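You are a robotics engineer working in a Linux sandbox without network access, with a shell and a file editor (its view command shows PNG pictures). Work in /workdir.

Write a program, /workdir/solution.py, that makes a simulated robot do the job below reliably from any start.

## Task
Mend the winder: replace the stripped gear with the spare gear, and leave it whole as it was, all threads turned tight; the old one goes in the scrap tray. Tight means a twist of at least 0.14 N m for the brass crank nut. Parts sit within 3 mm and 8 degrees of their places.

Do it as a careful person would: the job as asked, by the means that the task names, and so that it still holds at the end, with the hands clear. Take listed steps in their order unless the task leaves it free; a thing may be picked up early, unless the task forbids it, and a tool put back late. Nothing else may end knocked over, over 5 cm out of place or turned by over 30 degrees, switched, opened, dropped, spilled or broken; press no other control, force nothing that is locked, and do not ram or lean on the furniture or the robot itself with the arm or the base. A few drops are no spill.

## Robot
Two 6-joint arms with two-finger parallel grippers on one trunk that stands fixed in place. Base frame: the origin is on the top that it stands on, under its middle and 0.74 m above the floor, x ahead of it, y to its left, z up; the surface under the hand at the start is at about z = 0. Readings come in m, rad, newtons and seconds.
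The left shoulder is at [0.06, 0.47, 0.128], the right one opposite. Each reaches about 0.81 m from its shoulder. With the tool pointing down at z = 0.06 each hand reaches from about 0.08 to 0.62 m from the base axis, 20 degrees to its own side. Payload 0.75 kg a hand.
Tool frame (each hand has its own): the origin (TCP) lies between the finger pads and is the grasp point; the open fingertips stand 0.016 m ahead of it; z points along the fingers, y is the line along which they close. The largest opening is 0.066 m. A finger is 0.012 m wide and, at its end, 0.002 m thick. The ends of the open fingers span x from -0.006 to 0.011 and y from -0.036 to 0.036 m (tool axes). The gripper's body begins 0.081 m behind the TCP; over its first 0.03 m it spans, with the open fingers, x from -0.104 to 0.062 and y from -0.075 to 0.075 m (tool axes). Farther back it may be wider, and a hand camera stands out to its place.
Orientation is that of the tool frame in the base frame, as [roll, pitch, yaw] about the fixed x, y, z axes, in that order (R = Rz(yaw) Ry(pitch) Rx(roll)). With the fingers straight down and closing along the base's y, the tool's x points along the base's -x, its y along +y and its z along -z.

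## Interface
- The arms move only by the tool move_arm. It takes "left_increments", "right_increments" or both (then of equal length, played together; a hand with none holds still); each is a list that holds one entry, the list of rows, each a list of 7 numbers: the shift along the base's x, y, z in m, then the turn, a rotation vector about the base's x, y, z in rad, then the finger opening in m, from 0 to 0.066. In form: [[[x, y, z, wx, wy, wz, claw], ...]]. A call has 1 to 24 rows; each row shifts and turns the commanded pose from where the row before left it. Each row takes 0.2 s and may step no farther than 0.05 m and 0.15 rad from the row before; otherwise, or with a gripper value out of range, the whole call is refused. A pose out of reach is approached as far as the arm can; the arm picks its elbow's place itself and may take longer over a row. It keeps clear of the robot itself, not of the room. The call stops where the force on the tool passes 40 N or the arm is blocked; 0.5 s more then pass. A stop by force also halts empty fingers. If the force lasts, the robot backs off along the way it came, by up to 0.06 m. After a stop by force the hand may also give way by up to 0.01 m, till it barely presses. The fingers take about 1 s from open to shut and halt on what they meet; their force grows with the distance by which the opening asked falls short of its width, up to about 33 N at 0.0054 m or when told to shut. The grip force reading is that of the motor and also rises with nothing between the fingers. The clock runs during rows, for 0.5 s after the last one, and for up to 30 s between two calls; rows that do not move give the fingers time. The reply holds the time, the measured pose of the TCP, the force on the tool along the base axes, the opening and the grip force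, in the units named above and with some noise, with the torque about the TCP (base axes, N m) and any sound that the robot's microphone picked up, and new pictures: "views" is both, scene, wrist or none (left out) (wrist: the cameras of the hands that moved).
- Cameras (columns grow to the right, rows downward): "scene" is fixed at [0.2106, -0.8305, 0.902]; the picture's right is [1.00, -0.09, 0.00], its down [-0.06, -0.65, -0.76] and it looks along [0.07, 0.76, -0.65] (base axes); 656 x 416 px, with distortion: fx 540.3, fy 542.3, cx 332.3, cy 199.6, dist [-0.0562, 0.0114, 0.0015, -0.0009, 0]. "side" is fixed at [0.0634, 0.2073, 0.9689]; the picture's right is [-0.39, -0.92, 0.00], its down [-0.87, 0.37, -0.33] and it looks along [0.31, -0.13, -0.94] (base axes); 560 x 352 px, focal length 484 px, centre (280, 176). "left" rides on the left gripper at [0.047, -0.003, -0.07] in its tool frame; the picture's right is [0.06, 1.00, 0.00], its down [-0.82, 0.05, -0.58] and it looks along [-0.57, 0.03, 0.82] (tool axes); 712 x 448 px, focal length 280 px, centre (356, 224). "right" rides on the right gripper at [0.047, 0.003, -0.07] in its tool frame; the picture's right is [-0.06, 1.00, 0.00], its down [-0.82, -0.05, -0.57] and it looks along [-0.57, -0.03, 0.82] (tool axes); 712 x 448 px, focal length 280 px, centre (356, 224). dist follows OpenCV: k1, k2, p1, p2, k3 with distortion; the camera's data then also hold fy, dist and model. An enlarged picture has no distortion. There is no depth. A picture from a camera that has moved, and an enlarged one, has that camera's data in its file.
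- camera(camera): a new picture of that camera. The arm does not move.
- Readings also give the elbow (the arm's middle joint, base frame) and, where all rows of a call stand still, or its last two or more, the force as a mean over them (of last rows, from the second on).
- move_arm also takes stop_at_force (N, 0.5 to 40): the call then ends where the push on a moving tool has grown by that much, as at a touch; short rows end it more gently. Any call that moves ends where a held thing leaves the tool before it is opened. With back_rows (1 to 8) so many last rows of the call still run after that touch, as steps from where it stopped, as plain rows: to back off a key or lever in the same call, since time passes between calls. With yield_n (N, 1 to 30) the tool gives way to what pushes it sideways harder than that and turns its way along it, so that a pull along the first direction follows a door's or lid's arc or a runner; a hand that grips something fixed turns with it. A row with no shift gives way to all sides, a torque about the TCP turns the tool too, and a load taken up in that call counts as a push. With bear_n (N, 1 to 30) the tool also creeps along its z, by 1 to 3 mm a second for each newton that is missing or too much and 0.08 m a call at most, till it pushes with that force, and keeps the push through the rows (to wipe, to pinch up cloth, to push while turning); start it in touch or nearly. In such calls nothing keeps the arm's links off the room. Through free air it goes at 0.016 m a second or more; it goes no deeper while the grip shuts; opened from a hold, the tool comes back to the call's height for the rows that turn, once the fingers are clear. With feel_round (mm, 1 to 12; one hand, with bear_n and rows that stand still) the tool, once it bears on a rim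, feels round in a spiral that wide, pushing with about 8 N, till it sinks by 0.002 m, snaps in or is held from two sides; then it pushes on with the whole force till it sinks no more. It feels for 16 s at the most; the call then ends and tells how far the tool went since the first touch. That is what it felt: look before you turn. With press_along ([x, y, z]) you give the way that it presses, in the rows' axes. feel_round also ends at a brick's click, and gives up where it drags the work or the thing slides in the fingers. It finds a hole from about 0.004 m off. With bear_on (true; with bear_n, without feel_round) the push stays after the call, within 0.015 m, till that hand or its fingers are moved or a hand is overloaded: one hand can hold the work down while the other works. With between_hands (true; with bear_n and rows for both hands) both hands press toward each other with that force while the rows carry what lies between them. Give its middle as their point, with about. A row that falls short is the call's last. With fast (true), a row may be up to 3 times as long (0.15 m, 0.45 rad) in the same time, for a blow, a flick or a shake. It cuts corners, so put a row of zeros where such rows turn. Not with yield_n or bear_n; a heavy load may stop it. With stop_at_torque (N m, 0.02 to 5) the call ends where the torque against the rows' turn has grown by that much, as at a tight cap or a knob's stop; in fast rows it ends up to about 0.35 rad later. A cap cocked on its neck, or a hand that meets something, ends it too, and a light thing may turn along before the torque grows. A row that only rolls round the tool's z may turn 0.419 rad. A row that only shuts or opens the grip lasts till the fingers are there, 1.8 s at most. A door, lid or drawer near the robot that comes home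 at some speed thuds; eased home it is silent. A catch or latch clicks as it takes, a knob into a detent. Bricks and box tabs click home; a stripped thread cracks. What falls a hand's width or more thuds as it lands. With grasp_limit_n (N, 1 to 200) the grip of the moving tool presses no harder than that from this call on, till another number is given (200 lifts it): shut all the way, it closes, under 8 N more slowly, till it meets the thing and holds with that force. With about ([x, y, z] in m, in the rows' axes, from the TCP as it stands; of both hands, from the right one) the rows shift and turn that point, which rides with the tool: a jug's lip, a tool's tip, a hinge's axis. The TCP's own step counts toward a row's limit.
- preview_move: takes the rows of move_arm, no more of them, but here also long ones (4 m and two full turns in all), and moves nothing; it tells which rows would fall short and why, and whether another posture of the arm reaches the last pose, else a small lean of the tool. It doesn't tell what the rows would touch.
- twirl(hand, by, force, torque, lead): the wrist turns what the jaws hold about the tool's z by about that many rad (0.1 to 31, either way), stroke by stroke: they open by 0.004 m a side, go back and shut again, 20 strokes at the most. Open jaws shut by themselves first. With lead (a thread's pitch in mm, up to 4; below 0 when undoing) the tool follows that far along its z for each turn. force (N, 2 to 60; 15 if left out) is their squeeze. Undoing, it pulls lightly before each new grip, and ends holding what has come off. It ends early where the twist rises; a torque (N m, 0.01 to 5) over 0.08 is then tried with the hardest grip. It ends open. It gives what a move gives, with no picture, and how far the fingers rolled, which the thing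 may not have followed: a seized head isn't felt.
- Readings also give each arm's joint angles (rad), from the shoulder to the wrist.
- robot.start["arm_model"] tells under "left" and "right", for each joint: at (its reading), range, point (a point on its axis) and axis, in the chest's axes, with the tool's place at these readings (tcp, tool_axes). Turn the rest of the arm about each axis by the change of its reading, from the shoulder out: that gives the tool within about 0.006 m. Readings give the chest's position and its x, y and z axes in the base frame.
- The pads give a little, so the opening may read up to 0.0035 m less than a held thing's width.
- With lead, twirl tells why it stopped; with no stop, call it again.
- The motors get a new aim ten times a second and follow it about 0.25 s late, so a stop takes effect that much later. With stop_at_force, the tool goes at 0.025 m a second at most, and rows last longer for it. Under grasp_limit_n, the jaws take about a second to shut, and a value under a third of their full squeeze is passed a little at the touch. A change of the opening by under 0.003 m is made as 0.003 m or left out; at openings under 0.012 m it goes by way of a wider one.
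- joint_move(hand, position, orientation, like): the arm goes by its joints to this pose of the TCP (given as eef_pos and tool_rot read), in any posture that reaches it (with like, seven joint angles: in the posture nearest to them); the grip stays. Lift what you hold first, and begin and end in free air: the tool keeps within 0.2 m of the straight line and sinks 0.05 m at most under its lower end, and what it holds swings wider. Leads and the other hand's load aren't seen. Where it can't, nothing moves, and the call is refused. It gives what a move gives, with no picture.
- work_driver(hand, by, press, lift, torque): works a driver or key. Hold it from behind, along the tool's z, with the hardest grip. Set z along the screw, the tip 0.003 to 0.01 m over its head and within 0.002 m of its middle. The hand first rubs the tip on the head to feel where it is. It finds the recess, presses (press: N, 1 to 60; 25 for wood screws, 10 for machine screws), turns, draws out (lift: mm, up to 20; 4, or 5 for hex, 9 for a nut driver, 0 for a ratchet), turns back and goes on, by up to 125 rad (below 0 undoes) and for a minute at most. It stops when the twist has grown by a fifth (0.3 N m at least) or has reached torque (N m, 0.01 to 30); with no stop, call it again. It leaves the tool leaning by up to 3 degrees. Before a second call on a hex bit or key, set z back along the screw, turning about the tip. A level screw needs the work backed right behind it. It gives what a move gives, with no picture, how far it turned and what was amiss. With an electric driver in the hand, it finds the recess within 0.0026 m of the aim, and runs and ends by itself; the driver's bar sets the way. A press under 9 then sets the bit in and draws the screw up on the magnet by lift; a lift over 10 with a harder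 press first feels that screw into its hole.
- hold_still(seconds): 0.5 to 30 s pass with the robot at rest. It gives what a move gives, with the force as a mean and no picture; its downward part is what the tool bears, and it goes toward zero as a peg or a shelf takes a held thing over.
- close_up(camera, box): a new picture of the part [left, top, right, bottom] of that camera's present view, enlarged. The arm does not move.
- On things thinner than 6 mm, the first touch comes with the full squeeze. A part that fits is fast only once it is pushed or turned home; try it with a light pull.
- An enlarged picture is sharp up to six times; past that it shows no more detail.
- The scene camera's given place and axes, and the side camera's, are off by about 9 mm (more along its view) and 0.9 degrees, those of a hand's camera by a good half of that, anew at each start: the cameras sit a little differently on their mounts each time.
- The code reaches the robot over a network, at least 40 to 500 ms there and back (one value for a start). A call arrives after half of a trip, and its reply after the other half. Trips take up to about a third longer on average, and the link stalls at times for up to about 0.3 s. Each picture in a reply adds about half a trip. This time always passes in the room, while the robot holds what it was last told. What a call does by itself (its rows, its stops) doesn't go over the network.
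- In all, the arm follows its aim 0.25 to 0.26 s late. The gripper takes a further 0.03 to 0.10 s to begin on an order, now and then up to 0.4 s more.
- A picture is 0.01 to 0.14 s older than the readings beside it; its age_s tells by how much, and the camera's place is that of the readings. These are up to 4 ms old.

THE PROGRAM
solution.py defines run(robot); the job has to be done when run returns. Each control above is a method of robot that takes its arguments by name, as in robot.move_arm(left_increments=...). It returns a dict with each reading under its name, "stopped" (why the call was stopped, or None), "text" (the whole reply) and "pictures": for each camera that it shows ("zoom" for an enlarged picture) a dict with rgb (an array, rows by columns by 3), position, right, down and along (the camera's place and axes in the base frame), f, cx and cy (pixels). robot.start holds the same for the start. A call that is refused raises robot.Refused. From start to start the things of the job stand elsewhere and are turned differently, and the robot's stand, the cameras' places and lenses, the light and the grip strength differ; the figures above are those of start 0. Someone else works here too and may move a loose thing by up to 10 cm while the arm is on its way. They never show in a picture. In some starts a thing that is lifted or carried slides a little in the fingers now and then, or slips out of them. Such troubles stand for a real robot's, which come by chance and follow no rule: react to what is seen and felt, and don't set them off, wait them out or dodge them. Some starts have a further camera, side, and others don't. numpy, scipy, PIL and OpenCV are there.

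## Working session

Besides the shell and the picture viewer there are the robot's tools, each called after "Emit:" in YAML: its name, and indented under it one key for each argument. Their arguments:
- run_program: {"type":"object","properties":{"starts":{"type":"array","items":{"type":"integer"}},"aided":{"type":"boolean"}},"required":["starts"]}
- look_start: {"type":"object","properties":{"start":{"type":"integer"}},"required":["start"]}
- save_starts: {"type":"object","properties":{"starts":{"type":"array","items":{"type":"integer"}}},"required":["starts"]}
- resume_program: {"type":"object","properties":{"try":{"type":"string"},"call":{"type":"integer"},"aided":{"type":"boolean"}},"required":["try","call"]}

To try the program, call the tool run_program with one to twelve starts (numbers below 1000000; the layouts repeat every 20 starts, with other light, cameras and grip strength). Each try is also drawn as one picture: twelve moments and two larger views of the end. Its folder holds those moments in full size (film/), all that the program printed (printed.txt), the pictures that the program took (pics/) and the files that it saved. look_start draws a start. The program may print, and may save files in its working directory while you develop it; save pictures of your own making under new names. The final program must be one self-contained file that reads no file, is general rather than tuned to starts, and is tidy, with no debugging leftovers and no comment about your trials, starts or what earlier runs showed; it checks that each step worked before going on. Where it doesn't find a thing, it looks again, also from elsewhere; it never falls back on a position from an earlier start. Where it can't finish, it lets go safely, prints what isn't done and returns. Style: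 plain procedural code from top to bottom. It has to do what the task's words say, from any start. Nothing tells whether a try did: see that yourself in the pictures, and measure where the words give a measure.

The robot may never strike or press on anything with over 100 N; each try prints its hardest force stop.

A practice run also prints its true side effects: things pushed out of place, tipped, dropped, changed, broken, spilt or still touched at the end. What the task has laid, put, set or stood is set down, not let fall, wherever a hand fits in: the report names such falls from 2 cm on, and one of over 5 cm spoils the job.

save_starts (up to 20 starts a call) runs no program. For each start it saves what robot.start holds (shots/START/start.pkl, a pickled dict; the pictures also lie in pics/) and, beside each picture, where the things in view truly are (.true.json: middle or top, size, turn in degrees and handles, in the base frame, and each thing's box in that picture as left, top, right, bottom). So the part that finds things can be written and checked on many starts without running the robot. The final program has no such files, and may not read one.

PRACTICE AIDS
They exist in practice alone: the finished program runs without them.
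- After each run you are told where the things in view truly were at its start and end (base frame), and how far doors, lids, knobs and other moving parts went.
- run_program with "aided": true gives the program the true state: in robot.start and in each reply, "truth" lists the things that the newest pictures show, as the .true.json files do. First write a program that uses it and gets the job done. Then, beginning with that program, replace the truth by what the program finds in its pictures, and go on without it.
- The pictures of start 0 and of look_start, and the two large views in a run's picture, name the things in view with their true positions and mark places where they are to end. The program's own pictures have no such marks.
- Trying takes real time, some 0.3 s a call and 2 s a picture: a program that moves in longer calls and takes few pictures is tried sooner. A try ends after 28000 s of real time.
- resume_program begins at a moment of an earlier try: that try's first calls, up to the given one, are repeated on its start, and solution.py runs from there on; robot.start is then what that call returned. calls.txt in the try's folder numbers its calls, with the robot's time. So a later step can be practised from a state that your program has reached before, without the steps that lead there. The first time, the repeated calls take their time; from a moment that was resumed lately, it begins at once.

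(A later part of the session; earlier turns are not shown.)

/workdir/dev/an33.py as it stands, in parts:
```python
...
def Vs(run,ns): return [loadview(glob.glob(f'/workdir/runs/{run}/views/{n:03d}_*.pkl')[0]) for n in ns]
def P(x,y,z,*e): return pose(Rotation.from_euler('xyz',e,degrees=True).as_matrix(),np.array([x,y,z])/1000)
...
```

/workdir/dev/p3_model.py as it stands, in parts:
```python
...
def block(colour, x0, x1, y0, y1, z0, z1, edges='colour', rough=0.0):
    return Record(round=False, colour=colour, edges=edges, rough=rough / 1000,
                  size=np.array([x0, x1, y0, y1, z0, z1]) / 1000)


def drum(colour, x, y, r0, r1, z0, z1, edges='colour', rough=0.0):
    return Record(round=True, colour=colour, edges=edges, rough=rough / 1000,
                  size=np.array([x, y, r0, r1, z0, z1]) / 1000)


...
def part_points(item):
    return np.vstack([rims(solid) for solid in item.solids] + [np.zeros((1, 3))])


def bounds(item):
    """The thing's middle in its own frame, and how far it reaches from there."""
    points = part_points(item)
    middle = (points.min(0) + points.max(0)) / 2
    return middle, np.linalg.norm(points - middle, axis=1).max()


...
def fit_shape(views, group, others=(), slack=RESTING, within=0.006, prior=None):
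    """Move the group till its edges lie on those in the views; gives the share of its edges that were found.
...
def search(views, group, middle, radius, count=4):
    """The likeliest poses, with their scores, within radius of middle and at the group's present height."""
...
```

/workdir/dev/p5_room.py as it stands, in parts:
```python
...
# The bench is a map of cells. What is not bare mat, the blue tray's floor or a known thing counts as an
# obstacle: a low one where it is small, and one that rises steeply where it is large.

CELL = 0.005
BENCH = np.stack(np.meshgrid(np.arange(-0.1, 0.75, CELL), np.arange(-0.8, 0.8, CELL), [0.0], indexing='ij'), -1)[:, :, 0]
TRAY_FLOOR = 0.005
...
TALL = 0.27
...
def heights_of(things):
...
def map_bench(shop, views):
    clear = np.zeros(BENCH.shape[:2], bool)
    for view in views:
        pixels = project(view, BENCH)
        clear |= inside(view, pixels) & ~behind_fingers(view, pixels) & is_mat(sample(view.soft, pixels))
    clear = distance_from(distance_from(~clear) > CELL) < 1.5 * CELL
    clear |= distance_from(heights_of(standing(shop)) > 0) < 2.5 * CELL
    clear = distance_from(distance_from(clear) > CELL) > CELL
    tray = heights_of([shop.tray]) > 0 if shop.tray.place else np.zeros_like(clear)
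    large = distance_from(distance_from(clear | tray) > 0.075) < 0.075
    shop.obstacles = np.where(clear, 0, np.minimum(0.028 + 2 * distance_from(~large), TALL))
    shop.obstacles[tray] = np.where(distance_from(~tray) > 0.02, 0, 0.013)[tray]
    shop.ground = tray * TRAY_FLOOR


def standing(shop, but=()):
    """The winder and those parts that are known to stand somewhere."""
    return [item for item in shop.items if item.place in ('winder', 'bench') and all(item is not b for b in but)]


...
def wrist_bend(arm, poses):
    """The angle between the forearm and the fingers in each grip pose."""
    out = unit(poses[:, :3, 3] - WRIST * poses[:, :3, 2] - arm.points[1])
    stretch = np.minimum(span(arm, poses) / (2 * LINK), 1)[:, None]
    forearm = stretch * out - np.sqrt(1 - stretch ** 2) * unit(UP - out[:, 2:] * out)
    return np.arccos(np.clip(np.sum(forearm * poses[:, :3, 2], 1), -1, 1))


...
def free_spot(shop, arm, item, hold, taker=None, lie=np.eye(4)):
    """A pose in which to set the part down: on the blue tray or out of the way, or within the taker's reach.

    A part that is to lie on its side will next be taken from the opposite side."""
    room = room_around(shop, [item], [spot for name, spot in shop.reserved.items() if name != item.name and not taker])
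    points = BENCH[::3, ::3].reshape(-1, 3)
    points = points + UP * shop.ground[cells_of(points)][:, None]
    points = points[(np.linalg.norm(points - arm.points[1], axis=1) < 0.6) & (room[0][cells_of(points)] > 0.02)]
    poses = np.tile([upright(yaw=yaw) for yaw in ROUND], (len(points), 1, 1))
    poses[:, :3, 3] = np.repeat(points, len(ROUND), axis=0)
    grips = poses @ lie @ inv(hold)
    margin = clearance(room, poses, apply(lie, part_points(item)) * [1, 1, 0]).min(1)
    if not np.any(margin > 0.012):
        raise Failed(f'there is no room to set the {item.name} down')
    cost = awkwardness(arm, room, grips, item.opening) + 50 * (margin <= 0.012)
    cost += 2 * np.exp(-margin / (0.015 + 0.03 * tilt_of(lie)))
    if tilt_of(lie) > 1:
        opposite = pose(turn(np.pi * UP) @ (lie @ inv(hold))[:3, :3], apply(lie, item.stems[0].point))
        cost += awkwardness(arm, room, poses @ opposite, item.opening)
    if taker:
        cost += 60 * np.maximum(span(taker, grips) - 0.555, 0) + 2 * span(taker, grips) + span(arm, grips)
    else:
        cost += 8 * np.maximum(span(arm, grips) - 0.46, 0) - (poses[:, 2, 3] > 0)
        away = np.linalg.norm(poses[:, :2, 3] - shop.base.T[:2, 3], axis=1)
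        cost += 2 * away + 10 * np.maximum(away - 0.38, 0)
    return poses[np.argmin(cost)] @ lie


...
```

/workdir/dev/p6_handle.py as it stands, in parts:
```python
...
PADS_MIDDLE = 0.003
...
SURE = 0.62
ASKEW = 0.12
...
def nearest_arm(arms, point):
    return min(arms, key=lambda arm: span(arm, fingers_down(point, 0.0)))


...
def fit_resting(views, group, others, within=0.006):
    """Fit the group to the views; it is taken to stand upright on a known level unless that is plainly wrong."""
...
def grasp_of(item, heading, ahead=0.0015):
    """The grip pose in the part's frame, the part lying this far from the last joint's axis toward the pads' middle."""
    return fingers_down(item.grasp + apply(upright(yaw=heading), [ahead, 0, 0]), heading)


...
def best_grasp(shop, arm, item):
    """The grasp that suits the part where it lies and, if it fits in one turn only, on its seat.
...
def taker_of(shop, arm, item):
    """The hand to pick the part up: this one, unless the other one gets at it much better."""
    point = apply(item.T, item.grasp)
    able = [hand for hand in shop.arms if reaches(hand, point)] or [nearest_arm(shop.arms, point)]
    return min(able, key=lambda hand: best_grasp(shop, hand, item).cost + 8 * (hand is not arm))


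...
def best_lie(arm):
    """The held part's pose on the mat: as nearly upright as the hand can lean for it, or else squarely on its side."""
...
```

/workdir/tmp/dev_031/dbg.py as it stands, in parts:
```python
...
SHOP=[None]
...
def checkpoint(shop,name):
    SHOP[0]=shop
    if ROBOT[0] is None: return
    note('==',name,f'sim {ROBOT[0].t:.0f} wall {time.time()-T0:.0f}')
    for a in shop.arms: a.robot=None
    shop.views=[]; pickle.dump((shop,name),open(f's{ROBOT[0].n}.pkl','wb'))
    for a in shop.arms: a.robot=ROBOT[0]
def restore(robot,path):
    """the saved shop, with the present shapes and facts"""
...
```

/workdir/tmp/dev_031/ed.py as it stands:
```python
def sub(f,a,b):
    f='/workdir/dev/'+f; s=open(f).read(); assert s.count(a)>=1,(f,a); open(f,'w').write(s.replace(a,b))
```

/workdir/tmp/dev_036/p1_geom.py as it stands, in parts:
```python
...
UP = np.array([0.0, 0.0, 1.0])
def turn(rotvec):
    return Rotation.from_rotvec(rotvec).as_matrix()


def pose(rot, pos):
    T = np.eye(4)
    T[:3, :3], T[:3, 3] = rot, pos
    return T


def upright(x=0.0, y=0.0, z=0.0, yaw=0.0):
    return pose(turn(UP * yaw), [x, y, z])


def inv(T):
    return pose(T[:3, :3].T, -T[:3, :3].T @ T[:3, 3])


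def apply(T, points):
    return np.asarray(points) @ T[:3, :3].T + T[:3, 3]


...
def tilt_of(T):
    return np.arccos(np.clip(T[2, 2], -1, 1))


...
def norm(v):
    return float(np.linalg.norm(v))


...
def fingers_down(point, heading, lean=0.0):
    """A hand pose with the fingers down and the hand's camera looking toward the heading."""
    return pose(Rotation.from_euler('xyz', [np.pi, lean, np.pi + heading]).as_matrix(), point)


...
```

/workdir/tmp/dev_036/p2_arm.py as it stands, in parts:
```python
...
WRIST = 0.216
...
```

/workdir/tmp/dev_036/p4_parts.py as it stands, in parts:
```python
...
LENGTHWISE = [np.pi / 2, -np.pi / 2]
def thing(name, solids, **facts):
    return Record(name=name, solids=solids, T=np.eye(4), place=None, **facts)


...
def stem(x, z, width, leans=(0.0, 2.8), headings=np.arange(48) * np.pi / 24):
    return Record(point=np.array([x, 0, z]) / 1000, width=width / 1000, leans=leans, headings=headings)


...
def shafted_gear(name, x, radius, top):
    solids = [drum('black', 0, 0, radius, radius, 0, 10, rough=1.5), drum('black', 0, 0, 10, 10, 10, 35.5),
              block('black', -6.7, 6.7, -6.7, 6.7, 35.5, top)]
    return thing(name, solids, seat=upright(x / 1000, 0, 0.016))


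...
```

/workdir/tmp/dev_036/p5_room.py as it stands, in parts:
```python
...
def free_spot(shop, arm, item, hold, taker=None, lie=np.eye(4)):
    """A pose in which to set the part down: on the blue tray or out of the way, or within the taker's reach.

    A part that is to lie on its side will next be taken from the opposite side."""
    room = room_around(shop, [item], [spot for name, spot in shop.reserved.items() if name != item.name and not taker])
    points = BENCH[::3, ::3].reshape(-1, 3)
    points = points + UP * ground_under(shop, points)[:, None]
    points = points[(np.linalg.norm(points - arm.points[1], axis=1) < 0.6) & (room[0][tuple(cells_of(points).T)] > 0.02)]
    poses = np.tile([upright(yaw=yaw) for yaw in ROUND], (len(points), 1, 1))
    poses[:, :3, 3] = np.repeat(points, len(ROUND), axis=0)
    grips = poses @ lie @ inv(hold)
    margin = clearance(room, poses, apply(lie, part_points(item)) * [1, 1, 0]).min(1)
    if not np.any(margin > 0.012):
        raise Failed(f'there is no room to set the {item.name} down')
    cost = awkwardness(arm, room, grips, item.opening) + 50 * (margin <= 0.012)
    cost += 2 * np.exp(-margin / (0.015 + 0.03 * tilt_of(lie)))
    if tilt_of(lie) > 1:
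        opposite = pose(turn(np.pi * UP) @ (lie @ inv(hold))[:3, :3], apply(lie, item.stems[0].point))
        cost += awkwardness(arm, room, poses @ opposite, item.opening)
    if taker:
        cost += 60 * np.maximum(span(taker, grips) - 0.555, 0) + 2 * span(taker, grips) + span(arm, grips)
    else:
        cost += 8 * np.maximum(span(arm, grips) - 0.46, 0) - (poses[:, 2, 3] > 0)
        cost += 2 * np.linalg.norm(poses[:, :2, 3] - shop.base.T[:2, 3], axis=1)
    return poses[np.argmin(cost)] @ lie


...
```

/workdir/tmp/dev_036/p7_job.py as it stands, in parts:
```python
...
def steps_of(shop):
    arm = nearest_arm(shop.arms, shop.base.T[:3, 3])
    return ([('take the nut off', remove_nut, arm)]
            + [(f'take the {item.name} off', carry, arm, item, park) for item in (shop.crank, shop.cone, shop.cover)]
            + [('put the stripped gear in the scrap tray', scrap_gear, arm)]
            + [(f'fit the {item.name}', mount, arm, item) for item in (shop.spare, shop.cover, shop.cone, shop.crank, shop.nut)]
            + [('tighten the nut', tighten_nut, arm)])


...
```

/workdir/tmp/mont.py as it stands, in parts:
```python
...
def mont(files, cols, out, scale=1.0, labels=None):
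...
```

```bash
cd /workdir/dev; awk 'length>120 && !/#DEV/ {print FILENAME":"FNR": "$0}' p[1-7]_[a-z]*.py | grep -v p3_old; cat ../tmp/r0.txt ../tmp/r1.txt | cut -c1-200
```

```text
p3_model.py:127:                 rows.append(np.column_stack([apply(item.T, points), tangents @ item.T[:3, :3].T, [number] * len(points)]))
p3_model.py:155:     response = np.where(edges.shiny[:, None], 0.6 * np.linalg.norm(slope, axis=2), np.einsum('nkc,nc->nk', slope, edges.change))
p3_model.py:195:     sky = Record(T=pose(np.diag([1.0, -1, -1]), lead.T[:3, 3] + 5 * UP), f=20 / (2.5 * cell), centre=np.array([500, 500]),
p3_model.py:211:                 layer = cv2.remap(view.soft @ np.float32(key[1:]) / 30, pixels[..., 0], pixels[..., 1], cv2.INTER_LINEAR)
p3_model.py:213:             probes = np.einsum('kab,sb->ksa', turn(np.outer(turns, UP)), [points[i] + normals[i], points[i] - normals[i]])
p4_parts.py:42:     base = [block('wood', -102.1, 102.1, -55.1, 55.1, 4, 13.4), block('wood', -101.55, 101.55, -54.55, 54.55, 13.4, 14.6),
p4_parts.py:56:     nut = [drum('brass', 0, 0, 14.7, 14.7, 3.9, 14.5, edges=None), drum('brass', 0, 0, 14.7, 14.7, 14.5, 14.6, 'any', 0.4),
p4_parts.py:57:            drum('hole', 0, 0, 4.2, 4.2, 14.6, 14.65, edges='any'), drum('brass', 0, 0, 14.7, 14.7, 3.895, 3.9, 'any', 0.4),
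p4_parts.py:60:         base=thing('winder', base), large=shafted_gear('large gear', 50, 35.5, 52), pinion=shafted_gear('pinion', -43.6, 15, 50),
p4_parts.py:63:                    stem(0.7, 29, 11.1, (0.0, 1.0), LENGTHWISE), *[stem(x, 7, 2.1, (2.1, 2.8), LENGTHWISE) for x in (-64.3, 92.7)]),
p4_parts.py:65:         crank=part('crank', crank, (50, 52.3), (0, 0, 3.2), [0.0, np.pi], 2 * np.pi, 40, 25.8, [16], stem(35, 27, 16.5)),
p5_room.py:9: BENCH = np.stack(np.meshgrid(np.arange(-0.1, 0.75, CELL), np.arange(-0.8, 0.8, CELL), [0.0], indexing='ij'), -1)[:, :, 0]
p6_handle.py:143:     """Views of the point from three sides, by the nearest empty hand; with a size, each is followed by an enlarged one."""
p6_handle.py:174:     """Fit the part from these poses, and the best one again flipped and turned about its stem; gives the edges' share."""
p6_handle.py:178:     best_fit(views, item, others, [T @ flip for T in poses for flip in flips[::3]], FREE, max(0.005, bounds(item)[1] / 7), floor)
p6_handle.py:228:     share = fit_resting(views, group, others, within) if slack is None else fit_shape(views, group, others, slack, within)
p6_handle.py:269:     hands = np.array([fingers_down(np.zeros(3), 0.0, lean) @ upright(-PADS_MIDDLE, 0, bite) for lean in leans for bite in bites])
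p6_handle.py:361:     slides = [(0, 0)] if unmoved > SURE else itertools.product((0, 0.004, 0.008), (0, -0.25, 0.25, -0.5, 0.5, -0.8, 0.8))
p7_job.py:161:             + [(f'fit the {item.name}', mount, arm, item) for item in (shop.spare, shop.cover, shop.cone, shop.crank, shop.nut)]
```

```bash
cd /workdir/dev; cat > ed4.py <<'E'
from ed import sub
f='p3_model.py'
sub(f,"""                rows.append(np.column_stack([apply(item.T, points), tangents @ item.T[:3, :3].T, [number] * len(points)]))
""","""                points, tangents = apply(item.T, points), tangents @ item.T[:3, :3].T
                rows.append(np.column_stack([points, tangents, [number] * len(points)]))
""")
sub(f,"""    response = np.where(edges.shiny[:, None], 0.6 * np.linalg.norm(slope, axis=2), np.einsum('nkc,nc->nk', slope, edges.change))
""","""    as_expected = np.einsum('nkc,nc->nk', slope, edges.change)
    response = np.where(edges.shiny[:, None], 0.6 * np.linalg.norm(slope, axis=2), as_expected)
""")
sub(f,"""    sky = Record(T=pose(np.diag([1.0, -1, -1]), lead.T[:3, 3] + 5 * UP), f=20 / (2.5 * cell), centre=np.array([500, 500]),
                 rgb=np.zeros((1000, 1000, 0)), grip=None)
""","""    sky = Record(T=pose(np.diag([1.0, -1, -1]), lead.T[:3, 3] + 5 * UP), f=20 / (2.5 * cell),
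                 centre=np.array([500, 500]), rgb=np.zeros((1000, 1000, 0)), grip=None)
""")
sub(f,"""                layer = cv2.remap(view.soft @ np.float32(key[1:]) / 30, pixels[..., 0], pixels[..., 1], cv2.INTER_LINEAR)
""","""                tinted = view.soft @ np.float32(key[1:]) / 30
                layer = cv2.remap(tinted, pixels[..., 0], pixels[..., 1], cv2.INTER_LINEAR)
""")
sub(f,"""            probes = np.einsum('kab,sb->ksa', turn(np.outer(turns, UP)), [points[i] + normals[i], points[i] - normals[i]])
""","""            probes = np.einsum('kab,sb->ksa', turn(np.outer(turns, UP)), points[i] + np.outer([1, -1], normals[i]))
""")
f='p4_parts.py'
sub(f,"""    base = [block('wood', -102.1, 102.1, -55.1, 55.1, 4, 13.4), block('wood', -101.55, 101.55, -54.55, 54.55, 13.4, 14.6),
""","""    base = [block('wood', -102.1, 102.1, -55.1, 55.1, 4, 13.4),
            block('wood', -101.55, 101.55, -54.55, 54.55, 13.4, 14.6),
""")
sub(f,"""    nut = [drum('brass', 0, 0, 14.7, 14.7, 3.9, 14.5, edges=None), drum('brass', 0, 0, 14.7, 14.7, 14.5, 14.6, 'any', 0.4),
           drum('hole', 0, 0, 4.2, 4.2, 14.6, 14.65, edges='any'), drum('brass', 0, 0, 14.7, 14.7, 3.895, 3.9, 'any', 0.4),
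           drum('brass', 0, 0, 8.5, 8.5, 0, 3.85, edges=None), drum('hole', 0, 0, 4.6, 4.6, -0.05, 0, 'any', 0.4)]
    return Record(
        base=thing('winder', base), large=shafted_gear('large gear', 50, 35.5, 52), pinion=shafted_gear('pinion', -43.6, 15, 50),
""","""    nut = [drum('brass', 0, 0, 14.7, 14.7, 3.9, 14.5, None), drum('brass', 0, 0, 14.7, 14.7, 14.5, 14.6, 'any', 0.4),
           drum('hole', 0, 0, 4.2, 4.2, 14.6, 14.65, 'any'), drum('brass', 0, 0, 14.7, 14.7, 3.895, 3.9, 'any', 0.4),
           drum('brass', 0, 0, 8.5, 8.5, 0, 3.85, None), drum('hole', 0, 0, 4.6, 4.6, -0.05, 0, 'any', 0.4)]
    end_walls = [stem(x, 7, 2.1, (2.1, 2.8), LENGTHWISE) for x in (-64.3, 92.7)]
    return Record(
        base=thing('winder', base),
        large=shafted_gear('large gear', 50, 35.5, 52), pinion=shafted_gear('pinion', -43.6, 15, 50),
""")
sub(f,"*[stem(x, 7, 2.1, (2.1, 2.8), LENGTHWISE) for x in (-64.3, 92.7)]),","*end_walls),")
sub(f,"[0.0, np.pi], 2 * np.pi, 40, 25.8, [16], stem(35, 27, 16.5)),","[0.0, np.pi], 2 * np.pi, 40, 25.8, [16],\n                   stem(35, 27, 16.5)),")
f='p5_room.py'
sub(f,"BENCH = np.stack(np.meshgrid(np.arange(-0.1, 0.75, CELL), np.arange(-0.8, 0.8, CELL), [0.0], indexing='ij'), -1)[:, :, 0]",
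"BENCH = np.stack(np.broadcast_arrays(np.arange(-0.1, 0.75, CELL)[:, None], np.arange(-0.8, 0.8, CELL), 0.0), -1)")
f='p6_handle.py'
sub(f,'"""Views of the point from three sides, by the nearest empty hand; with a size, each is followed by an enlarged one."""','"""Views of the point from three sides, by the nearest empty hand; with a size, an enlarged one follows each."""')
sub(f,'''    """Fit the part from these poses, and the best one again flipped and turned about its stem; gives the edges' share."""
    pivot, knob = part_points(item).mean(0), item.stems[0].point
''','''    """Fit the part from these poses, and the best one again flipped and turned about its stem."""
    pivot, knob, within = part_points(item).mean(0), item.stems[0].point, max(0.005, bounds(item)[1] / 7)
''')
sub(f,"FREE, max(0.005, bounds(item)[1] / 7), floor)","FREE, within, floor)")
sub(f,"""    share = fit_resting(views, group, others, within) if slack is None else fit_shape(views, group, others, slack, within)
""","""    if slack is None:
        share = fit_resting(views, group, others, within)
    else:
        share = fit_shape(views, group, others, slack, within)
""")
sub(f,"""    hands = np.array([fingers_down(np.zeros(3), 0.0, lean) @ upright(-PADS_MIDDLE, 0, bite) for lean in leans for bite in bites])
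""","""    hands = np.array([fingers_down(np.zeros(3), 0.0, lean) @ upright(-PADS_MIDDLE, 0, bite)
                      for lean in leans for bite in bites])
""")
sub(f,"""    slides = [(0, 0)] if unmoved > SURE else itertools.product((0, 0.004, 0.008), (0, -0.25, 0.25, -0.5, 0.5, -0.8, 0.8))
""","""    swings = (0, -0.25, 0.25, -0.5, 0.5, -0.8, 0.8)
    slides = [(0, 0)] if unmoved > SURE else itertools.product((0, 0.004, 0.008), swings)
""")
f='p7_job.py'
sub(f,"""            + [(f'fit the {item.name}', mount, arm, item) for item in (shop.spare, shop.cover, shop.cone, shop.crank, shop.nut)]
""","""            + [(f'fit the {item.name}', mount, arm, item) for item in (shop.spare, *covering[::-1], shop.nut)]
""")
sub(f,"""    arm = nearest_arm(shop.arms, shop.base.T[:3, 3])
    return (""","""    arm, covering = nearest_arm(shop.arms, shop.base.T[:3, 3]), (shop.crank, shop.cone, shop.cover)
    return (""")
sub(f,"for item in (shop.crank, shop.cone, shop.cover)]","for item in covering]")
E
PYTHONPATH=. python3 ed4.py; python3 -c "
from p7_job import *
print(BENCH.shape, BENCH[3,5])"; awk 'length>120 && !/#DEV/ {print FILENAME":"FNR": "$0}' p[1-7]_[a-z]*.py | grep -v p3_old; sleep 560; cat ../tmp/r0.txt ../tmp/r1.txt | wc -l
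```

```text
(170, 320, 3) [-0.085 -0.775  0.   ]
28
```

```bash
while pgrep -f an37.py >/dev/null; do sleep 5; done; cd /workdir/tmp; cat r0.txt r1.txt | sort | python3 -c "
import sys,re,numpy as np
n=0
for l in sys.stdin:
    m=re.findall(r'\[([^\]]*)\]',l)
    if len(m)==2 and 'True' in l:
        a,b=[np.array([float(x) for x in s.replace('|','').split()]) for s in m]
        if np.abs(a-b)[:3].max()<1.5: n+=1; continue
    print(l.strip()[:200])
print(n,'same')"
```

```text
Still running in the background as job /tmp/bash_jobs.1000/5475729bf4be (pid 9416).
```

```bash
cat /tmp/bash_jobs.1000/5475729bf4be/stdout /tmp/bash_jobs.1000/5475729bf4be/stderr
```

```text
032_start22 76 was cover 0.87 [291.5 208.2 32.6 | 177.5 -5.9 56.8] | now True [306.9 231.8 35.3 | -177.3 6.0 -123.2] 1 1 79
032_start24 95 was None | now True [266.2 -31.5 35.2 | -177.8 1.1 -93.0] 1 3 79
032_start30 48 was cover 0.97 [266.0 -97.2 59.5 | -179.9 25.7 -24.0] | now True [281.4 -104.1 28.9 | 0.0 -25.7 156.0] 1 1 97
032_start36 101 was cover 0.91 [390.3 131.5 34.2 | -0.2 0.2 -127.9] | now True [389.7 131.6 36.0 | -0.0 0.0 -128.0] 1 1 104
036_start25 156 was None | now True [194.0 70.9 48.0 | 0.1 15.4 -78.4] 2 3 63
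036_start29 30 was None | now True [373.2 109.3 56.4 | -178.6 -29.7 98.9] 1 3 25
60 same
```

```bash
cd /workdir/dev; cat > an39.py <<'E'
from an33 import *; from an31 import cps; import p6_handle
for run,n,name,T in (('036_start29',31,'nut',P(373.2,109.3,56.5,153.1,13.3,-144)),('036_start25',163,'crank',P(194,70.9,48,0.1,15.4,-78.4)),('036_start28',58,'old',P(154.2,41.5,18.4,-163.1,22.9,-74.8))):
    vs=Vs(run,[n]); shop,_=restore(None,cps(run)[-1])
    for key,(T0,pl) in [i for i in vs[0].things.items() if i[0]!='lost']: getattr(shop,key).T=T0; getattr(shop,key).place=pl
    c=getattr(shop,name); c.T,c.place=T,'bench'; arm=nearest_arm(shop.arms,shop.base.T[:3,3]); print(run)
    for stage in range(4):
        a=taker_of(shop,arm,c); g=best_grasp(shop,a,c); print('  grasp',a.name,round(g.cost,1),g.width,mm(g.T),mm(c.T@g.T),wrist_bend(a,(c.T@g.T)[None]).round(2))
        a.held,a.hold,c.place=c,inv(g.T),'hand'; lie=best_lie(a); spot=free_spot(shop,a,c,a.hold,lie=lie); H=spot@g.T
        print('  spot',mm(spot),'hand',mm(H),np.degrees(np.pi-tilt_of(H)).round(),'wrist',(apply(H,[0,0,-WRIST])*1e3).round()); a.held=None; c.T,c.place=spot,'bench'
        if tilt_of(spot)<ASKEW: break
E
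python3 an39.py; cat > an40.py <<'E'
import sys; sys.path.insert(0,sys.argv[1]); sys.path.append('/workdir/dev')
from p7_job import *; from dbg import *; import glob,re
def cps(run): return sorted(glob.glob(f'{run}/s[0-9]*.pkl'),key=lambda f:int(re.search(r's(\d+)\.pkl',f).group(1)))
for run in sorted(glob.glob('/workdir/runs/03[01]_*')):
    for cp in cps(run)[:4]:
        shop,name=restore(None,cp); arm=nearest_arm(shop.arms,shop.base.T[:3,3]); it=getattr(shop,name.split()[2])
        print(run[-7:],name,mm(free_spot(shop,arm,it,inv(grasp_of(it,it.headings[0])))))
E
cd /workdir/tmp; export OMP_NUM_THREADS=1; cp ../dev/an40.py .; python3 an40.py /workdir/tmp/dev_036 > a.txt & python3 an40.py /workdir/dev > b.txt; wait; wc -l a.txt; diff a.txt b.txt
```

```text
036_start29
  grasp left 23.2 0.028300000000000002 [-0.2 0.4 14.2 | -0.0 31.6 -60.0] [371.7 116.6 44.4 | 178.8 -1.8 -80.4] [1.19]
  spot [522.9 592.3 14.9 | 93.3 30.0 31.6] hand [530.0 580.0 14.7 | -180.0 55.6 120.0] 56.0 wrist [441. 734. 137.]
  grasp left 8.6 0.028300000000000002 [0.5 -0.8 4.3 | 180.0 -48.1 -60.0] [525.0 588.6 13.7 | 180.0 44.7 -60.0] [1.64]
  spot [228.5 190.0 1.1 | 6.5 3.7 60.2] hand [230.0 190.0 5.2 | 180.0 -40.7 -0.0] 41.0 wrist [ 89. 190. 169.]
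  grasp left 0.3 0.028300000000000002 [-0.7 1.3 4.0 | 180.0 0.0 -60.0] [227.5 190.0 5.2 | 180.0 7.4 -0.0] [0.96]
  spot [290.0 490.0 5.0 | 0.0 0.0 -30.0] hand [290.0 491.5 9.0 | -180.0 0.0 -90.0] 0.0 wrist [290. 492. 225.]
036_start25
  grasp left 6.4 0.0165 [38.3 0.0 23.2 | 180.0 4.0 180.0] [202.6 28.7 60.2 | 179.9 -11.4 101.6] [1.53]
  spot [275.0 400.0 5.0 | 0.0 0.0 0.0] hand [313.3 400.0 28.2 | 180.0 4.0 180.0] 4.0 wrist [298. 400. 244.]
036_start28
  grasp left 21.3 0.0407 [0.5 0.4 10.0 | -0.0 43.6 37.5] [155.8 45.4 9.3 | 178.5 -15.5 -115.0] [0.79]
  spot [410.0 215.0 20.8 | -89.9 52.5 -179.9] hand [410.0 205.0 20.2 | 180.0 46.4 90.0] 46.0 wrist [410. 361. 169.]
  grasp left 8.4 0.0407 [0.5 0.4 0.0 | 180.0 -44.1 37.5] [410.0 214.9 20.2 | 180.0 45.8 -90.0] [1.81]
  spot [395.0 460.0 5.0 | 0.0 0.0 -120.0] hand [395.1 459.4 5.0 | 180.0 -44.1 -82.5] 44.0 wrist [375. 608. 160.]
81 a.txt
1c1
< start20 take the nut off [305.0 520.0 5.0 | 0.0 0.0 90.0]
---
> start20 take the nut off [140.0 190.0 0.0 | 0.0 0.0 -150.0]
10c10
< start24 take the crank off [365.0 580.0 0.0 | 0.0 0.0 30.0]
---
> start24 take the crank off [425.0 445.0 5.0 | 0.0 0.0 -60.0]
13c13
< start25 take the nut off [290.0 505.0 5.0 | 0.0 0.0 -90.0]
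---
> start25 take the nut off [305.0 55.0 0.0 | 0.0 0.0 -30.0]
29c29
< start31 take the nut off [275.0 505.0 5.0 | 0.0 0.0 -90.0]
---
> start31 take the nut off [125.0 205.0 0.0 | 0.0 0.0 -150.0]
33c33
< start32 take the nut off [395.0 520.0 5.0 | 0.0 0.0 90.0]
---
> start32 take the nut off [185.0 -5.0 0.0 | 0.0 0.0 -60.0]
37c37
< start33 take the nut off [410.0 505.0 5.0 | 0.0 0.0 90.0]
---
> start33 take the nut off [95.0 85.0 0.0 | 0.0 0.0 -60.0]
45c45
< start23 take the nut off [335.0 535.0 5.0 | 0.0 0.0 90.0]
---
> start23 take the nut off [125.0 175.0 0.0 | 0.0 0.0 -150.0]
57c57
< start34 take the nut off [290.0 520.0 5.0 | 0.0 0.0 90.0]
---
> start34 take the nut off [275.0 520.0 5.0 | 0.0 0.0 -90.0]
65c65
< start36 take the nut off [275.0 520.0 5.0 | 0.0 0.0 90.0]
---
> start36 take the nut off [185.0 40.0 0.0 | 0.0 0.0 -90.0]
70c70
< start38 take the nut off [320.0 520.0 5.0 | 0.0 0.0 90.0]
---
> start38 take the nut off [125.0 190.0 0.0 | 0.0 0.0 0.0]
78c78
< start45 take the nut off [290.0 505.0 5.0 | 0.0 0.0 90.0]
---
> start45 take the nut off [305.0 55.0 0.0 | 0.0 0.0 -30.0]
```

```bash
cd /workdir/dev; cat > an41.py <<'E'
from an33 import *; from an31 import cps
ims=[]
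for run in ('036_start28','036_start29','036_start39','036_start35','036_start31','036_start26'):
    shop,_=restore(None,cps(run)[0]); h=np.maximum(shop.obstacles,heights_of(standing(shop)))
    im=cv2.applyColorMap(np.uint8(np.sqrt(h/0.27)*255),cv2.COLORMAP_VIRIDIS)[::-1,::-1].copy(); ims.append(im)
mont(ims,3,'/workdir/tmp/m1.png',1.4,list('abcdef'))
E
python3 an41.py
```

```text
(no output)
```

View /workdir/tmp/m1.png

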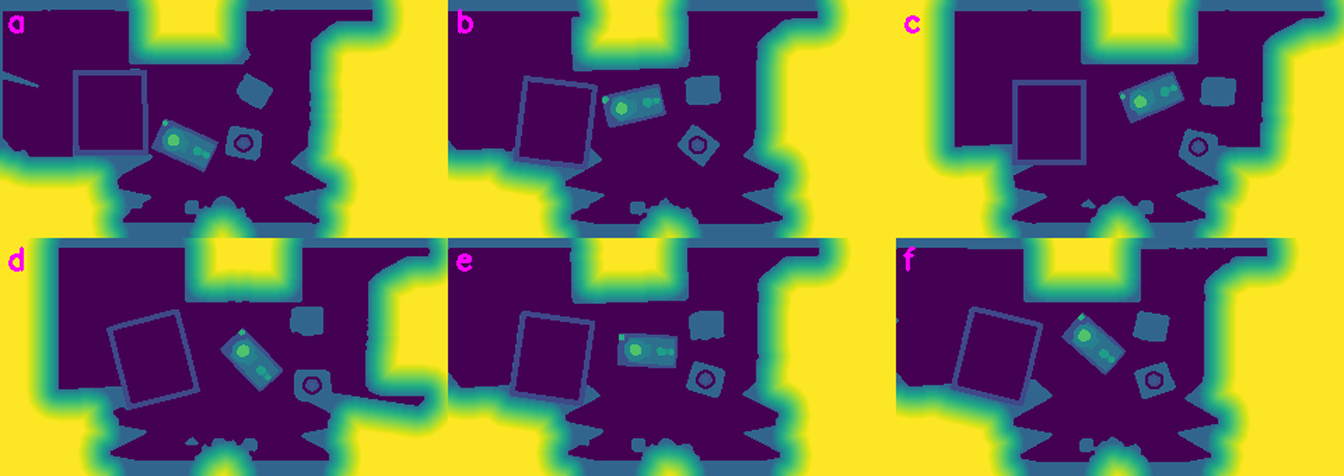

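```bash
cd /workdir/dev; cat > ed4.py <<'E'
from ed import sub
f='p5_room.py'
sub(f,"""        away = np.linalg.norm(poses[:, :2, 3] - shop.base.T[:2, 3], axis=1)
        cost += 2 * away + 10 * np.maximum(away - 0.38, 0)
""","""        cost += 2 * np.linalg.norm(poses[:, :2, 3] - shop.base.T[:2, 3], axis=1)
""")
sub(f,"    shop.ground = tray * TRAY_FLOOR\n","    shop.obstacles[-1], shop.obstacles[:, [0, -1]] = TALL, TALL\n    shop.ground = tray * TRAY_FLOOR\n")
sub(f,"# obstacle: a low one where it is small, and one that rises steeply where it is large.","# obstacle: a low one where it is small, and one that rises steeply where it is large. The map ends in walls.")
sub('dbg.py',"    SHOP[0]=shop\n    return shop,name","    SHOP[0]=shop; shop.obstacles[-1]=0.27; shop.obstacles[:,[0,-1]]=0.27\n    return shop,name")
E
PYTHONPATH=. python3 ed4.py; python3 an39.py | cut -c1-200; cd ../tmp;  python3 an40.py /workdir/dev > b.txt; diff a.txt b.txt; cd ../dev; python3 build.py dev; python3 lint.py | grep -v "unused local"
```

```text
036_start29
  grasp left 23.2 0.028300000000000002 [-0.2 0.4 14.2 | -0.0 31.6 -60.0] [371.7 116.6 44.4 | 178.8 -1.8 -80.4] [1.19]
  spot [182.3 182.1 14.9 | 93.3 30.0 -58.4] hand [170.0 175.0 14.7 | 180.0 55.6 30.0] 56.0 wrist [324. 264. 137.]
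  grasp left 8.6 0.028300000000000002 [0.5 -0.8 4.3 | 180.0 -48.1 -60.0] [178.6 180.0 13.7 | 180.0 44.7 -150.0] [1.31]
  spot [574.2 506.3 1.1 | 6.5 3.7 0.2] hand [575.0 505.0 5.2 | 180.0 -40.7 -60.0] 41.0 wrist [505. 627. 169.]
  grasp left 0.1 0.028300000000000002 [1.5 0.0 4.0 | 180.0 0.0 180.0] [576.0 505.9 4.9 | 173.5 -3.7 -179.8] [1.33]
  spot [290.0 490.0 5.0 | 0.0 0.0 90.0] hand [290.0 491.5 9.0 | -180.0 0.0 -90.0] 0.0 wrist [290. 492. 225.]
036_start25
  grasp left 6.4 0.0165 [38.3 0.0 23.2 | 180.0 4.0 180.0] [202.6 28.7 60.2 | 179.9 -11.4 101.6] [1.53]
  spot [275.0 400.0 5.0 | 0.0 0.0 0.0] hand [313.3 400.0 28.2 | 180.0 4.0 180.0] 4.0 wrist [298. 400. 244.]
036_start28
  grasp left 21.3 0.0407 [0.5 0.4 10.0 | -0.0 43.6 37.5] [155.8 45.4 9.3 | 178.5 -15.5 -115.0] [0.79]
  spot [410.0 215.0 20.8 | -89.9 52.5 -179.9] hand [410.0 205.0 20.2 | 180.0 46.4 90.0] 46.0 wrist [410. 361. 169.]
  grasp left 8.4 0.0407 [0.5 0.4 0.0 | 180.0 -44.1 37.5] [410.0 214.9 20.2 | 180.0 45.8 -90.0] [1.81]
  spot [395.0 460.0 5.0 | 0.0 0.0 -120.0] hand [395.1 459.4 5.0 | 180.0 -44.1 -82.5] 44.0 wrist [375. 608. 160.]
1868 lines
undefined set()
unused {'restore'}
long []
```

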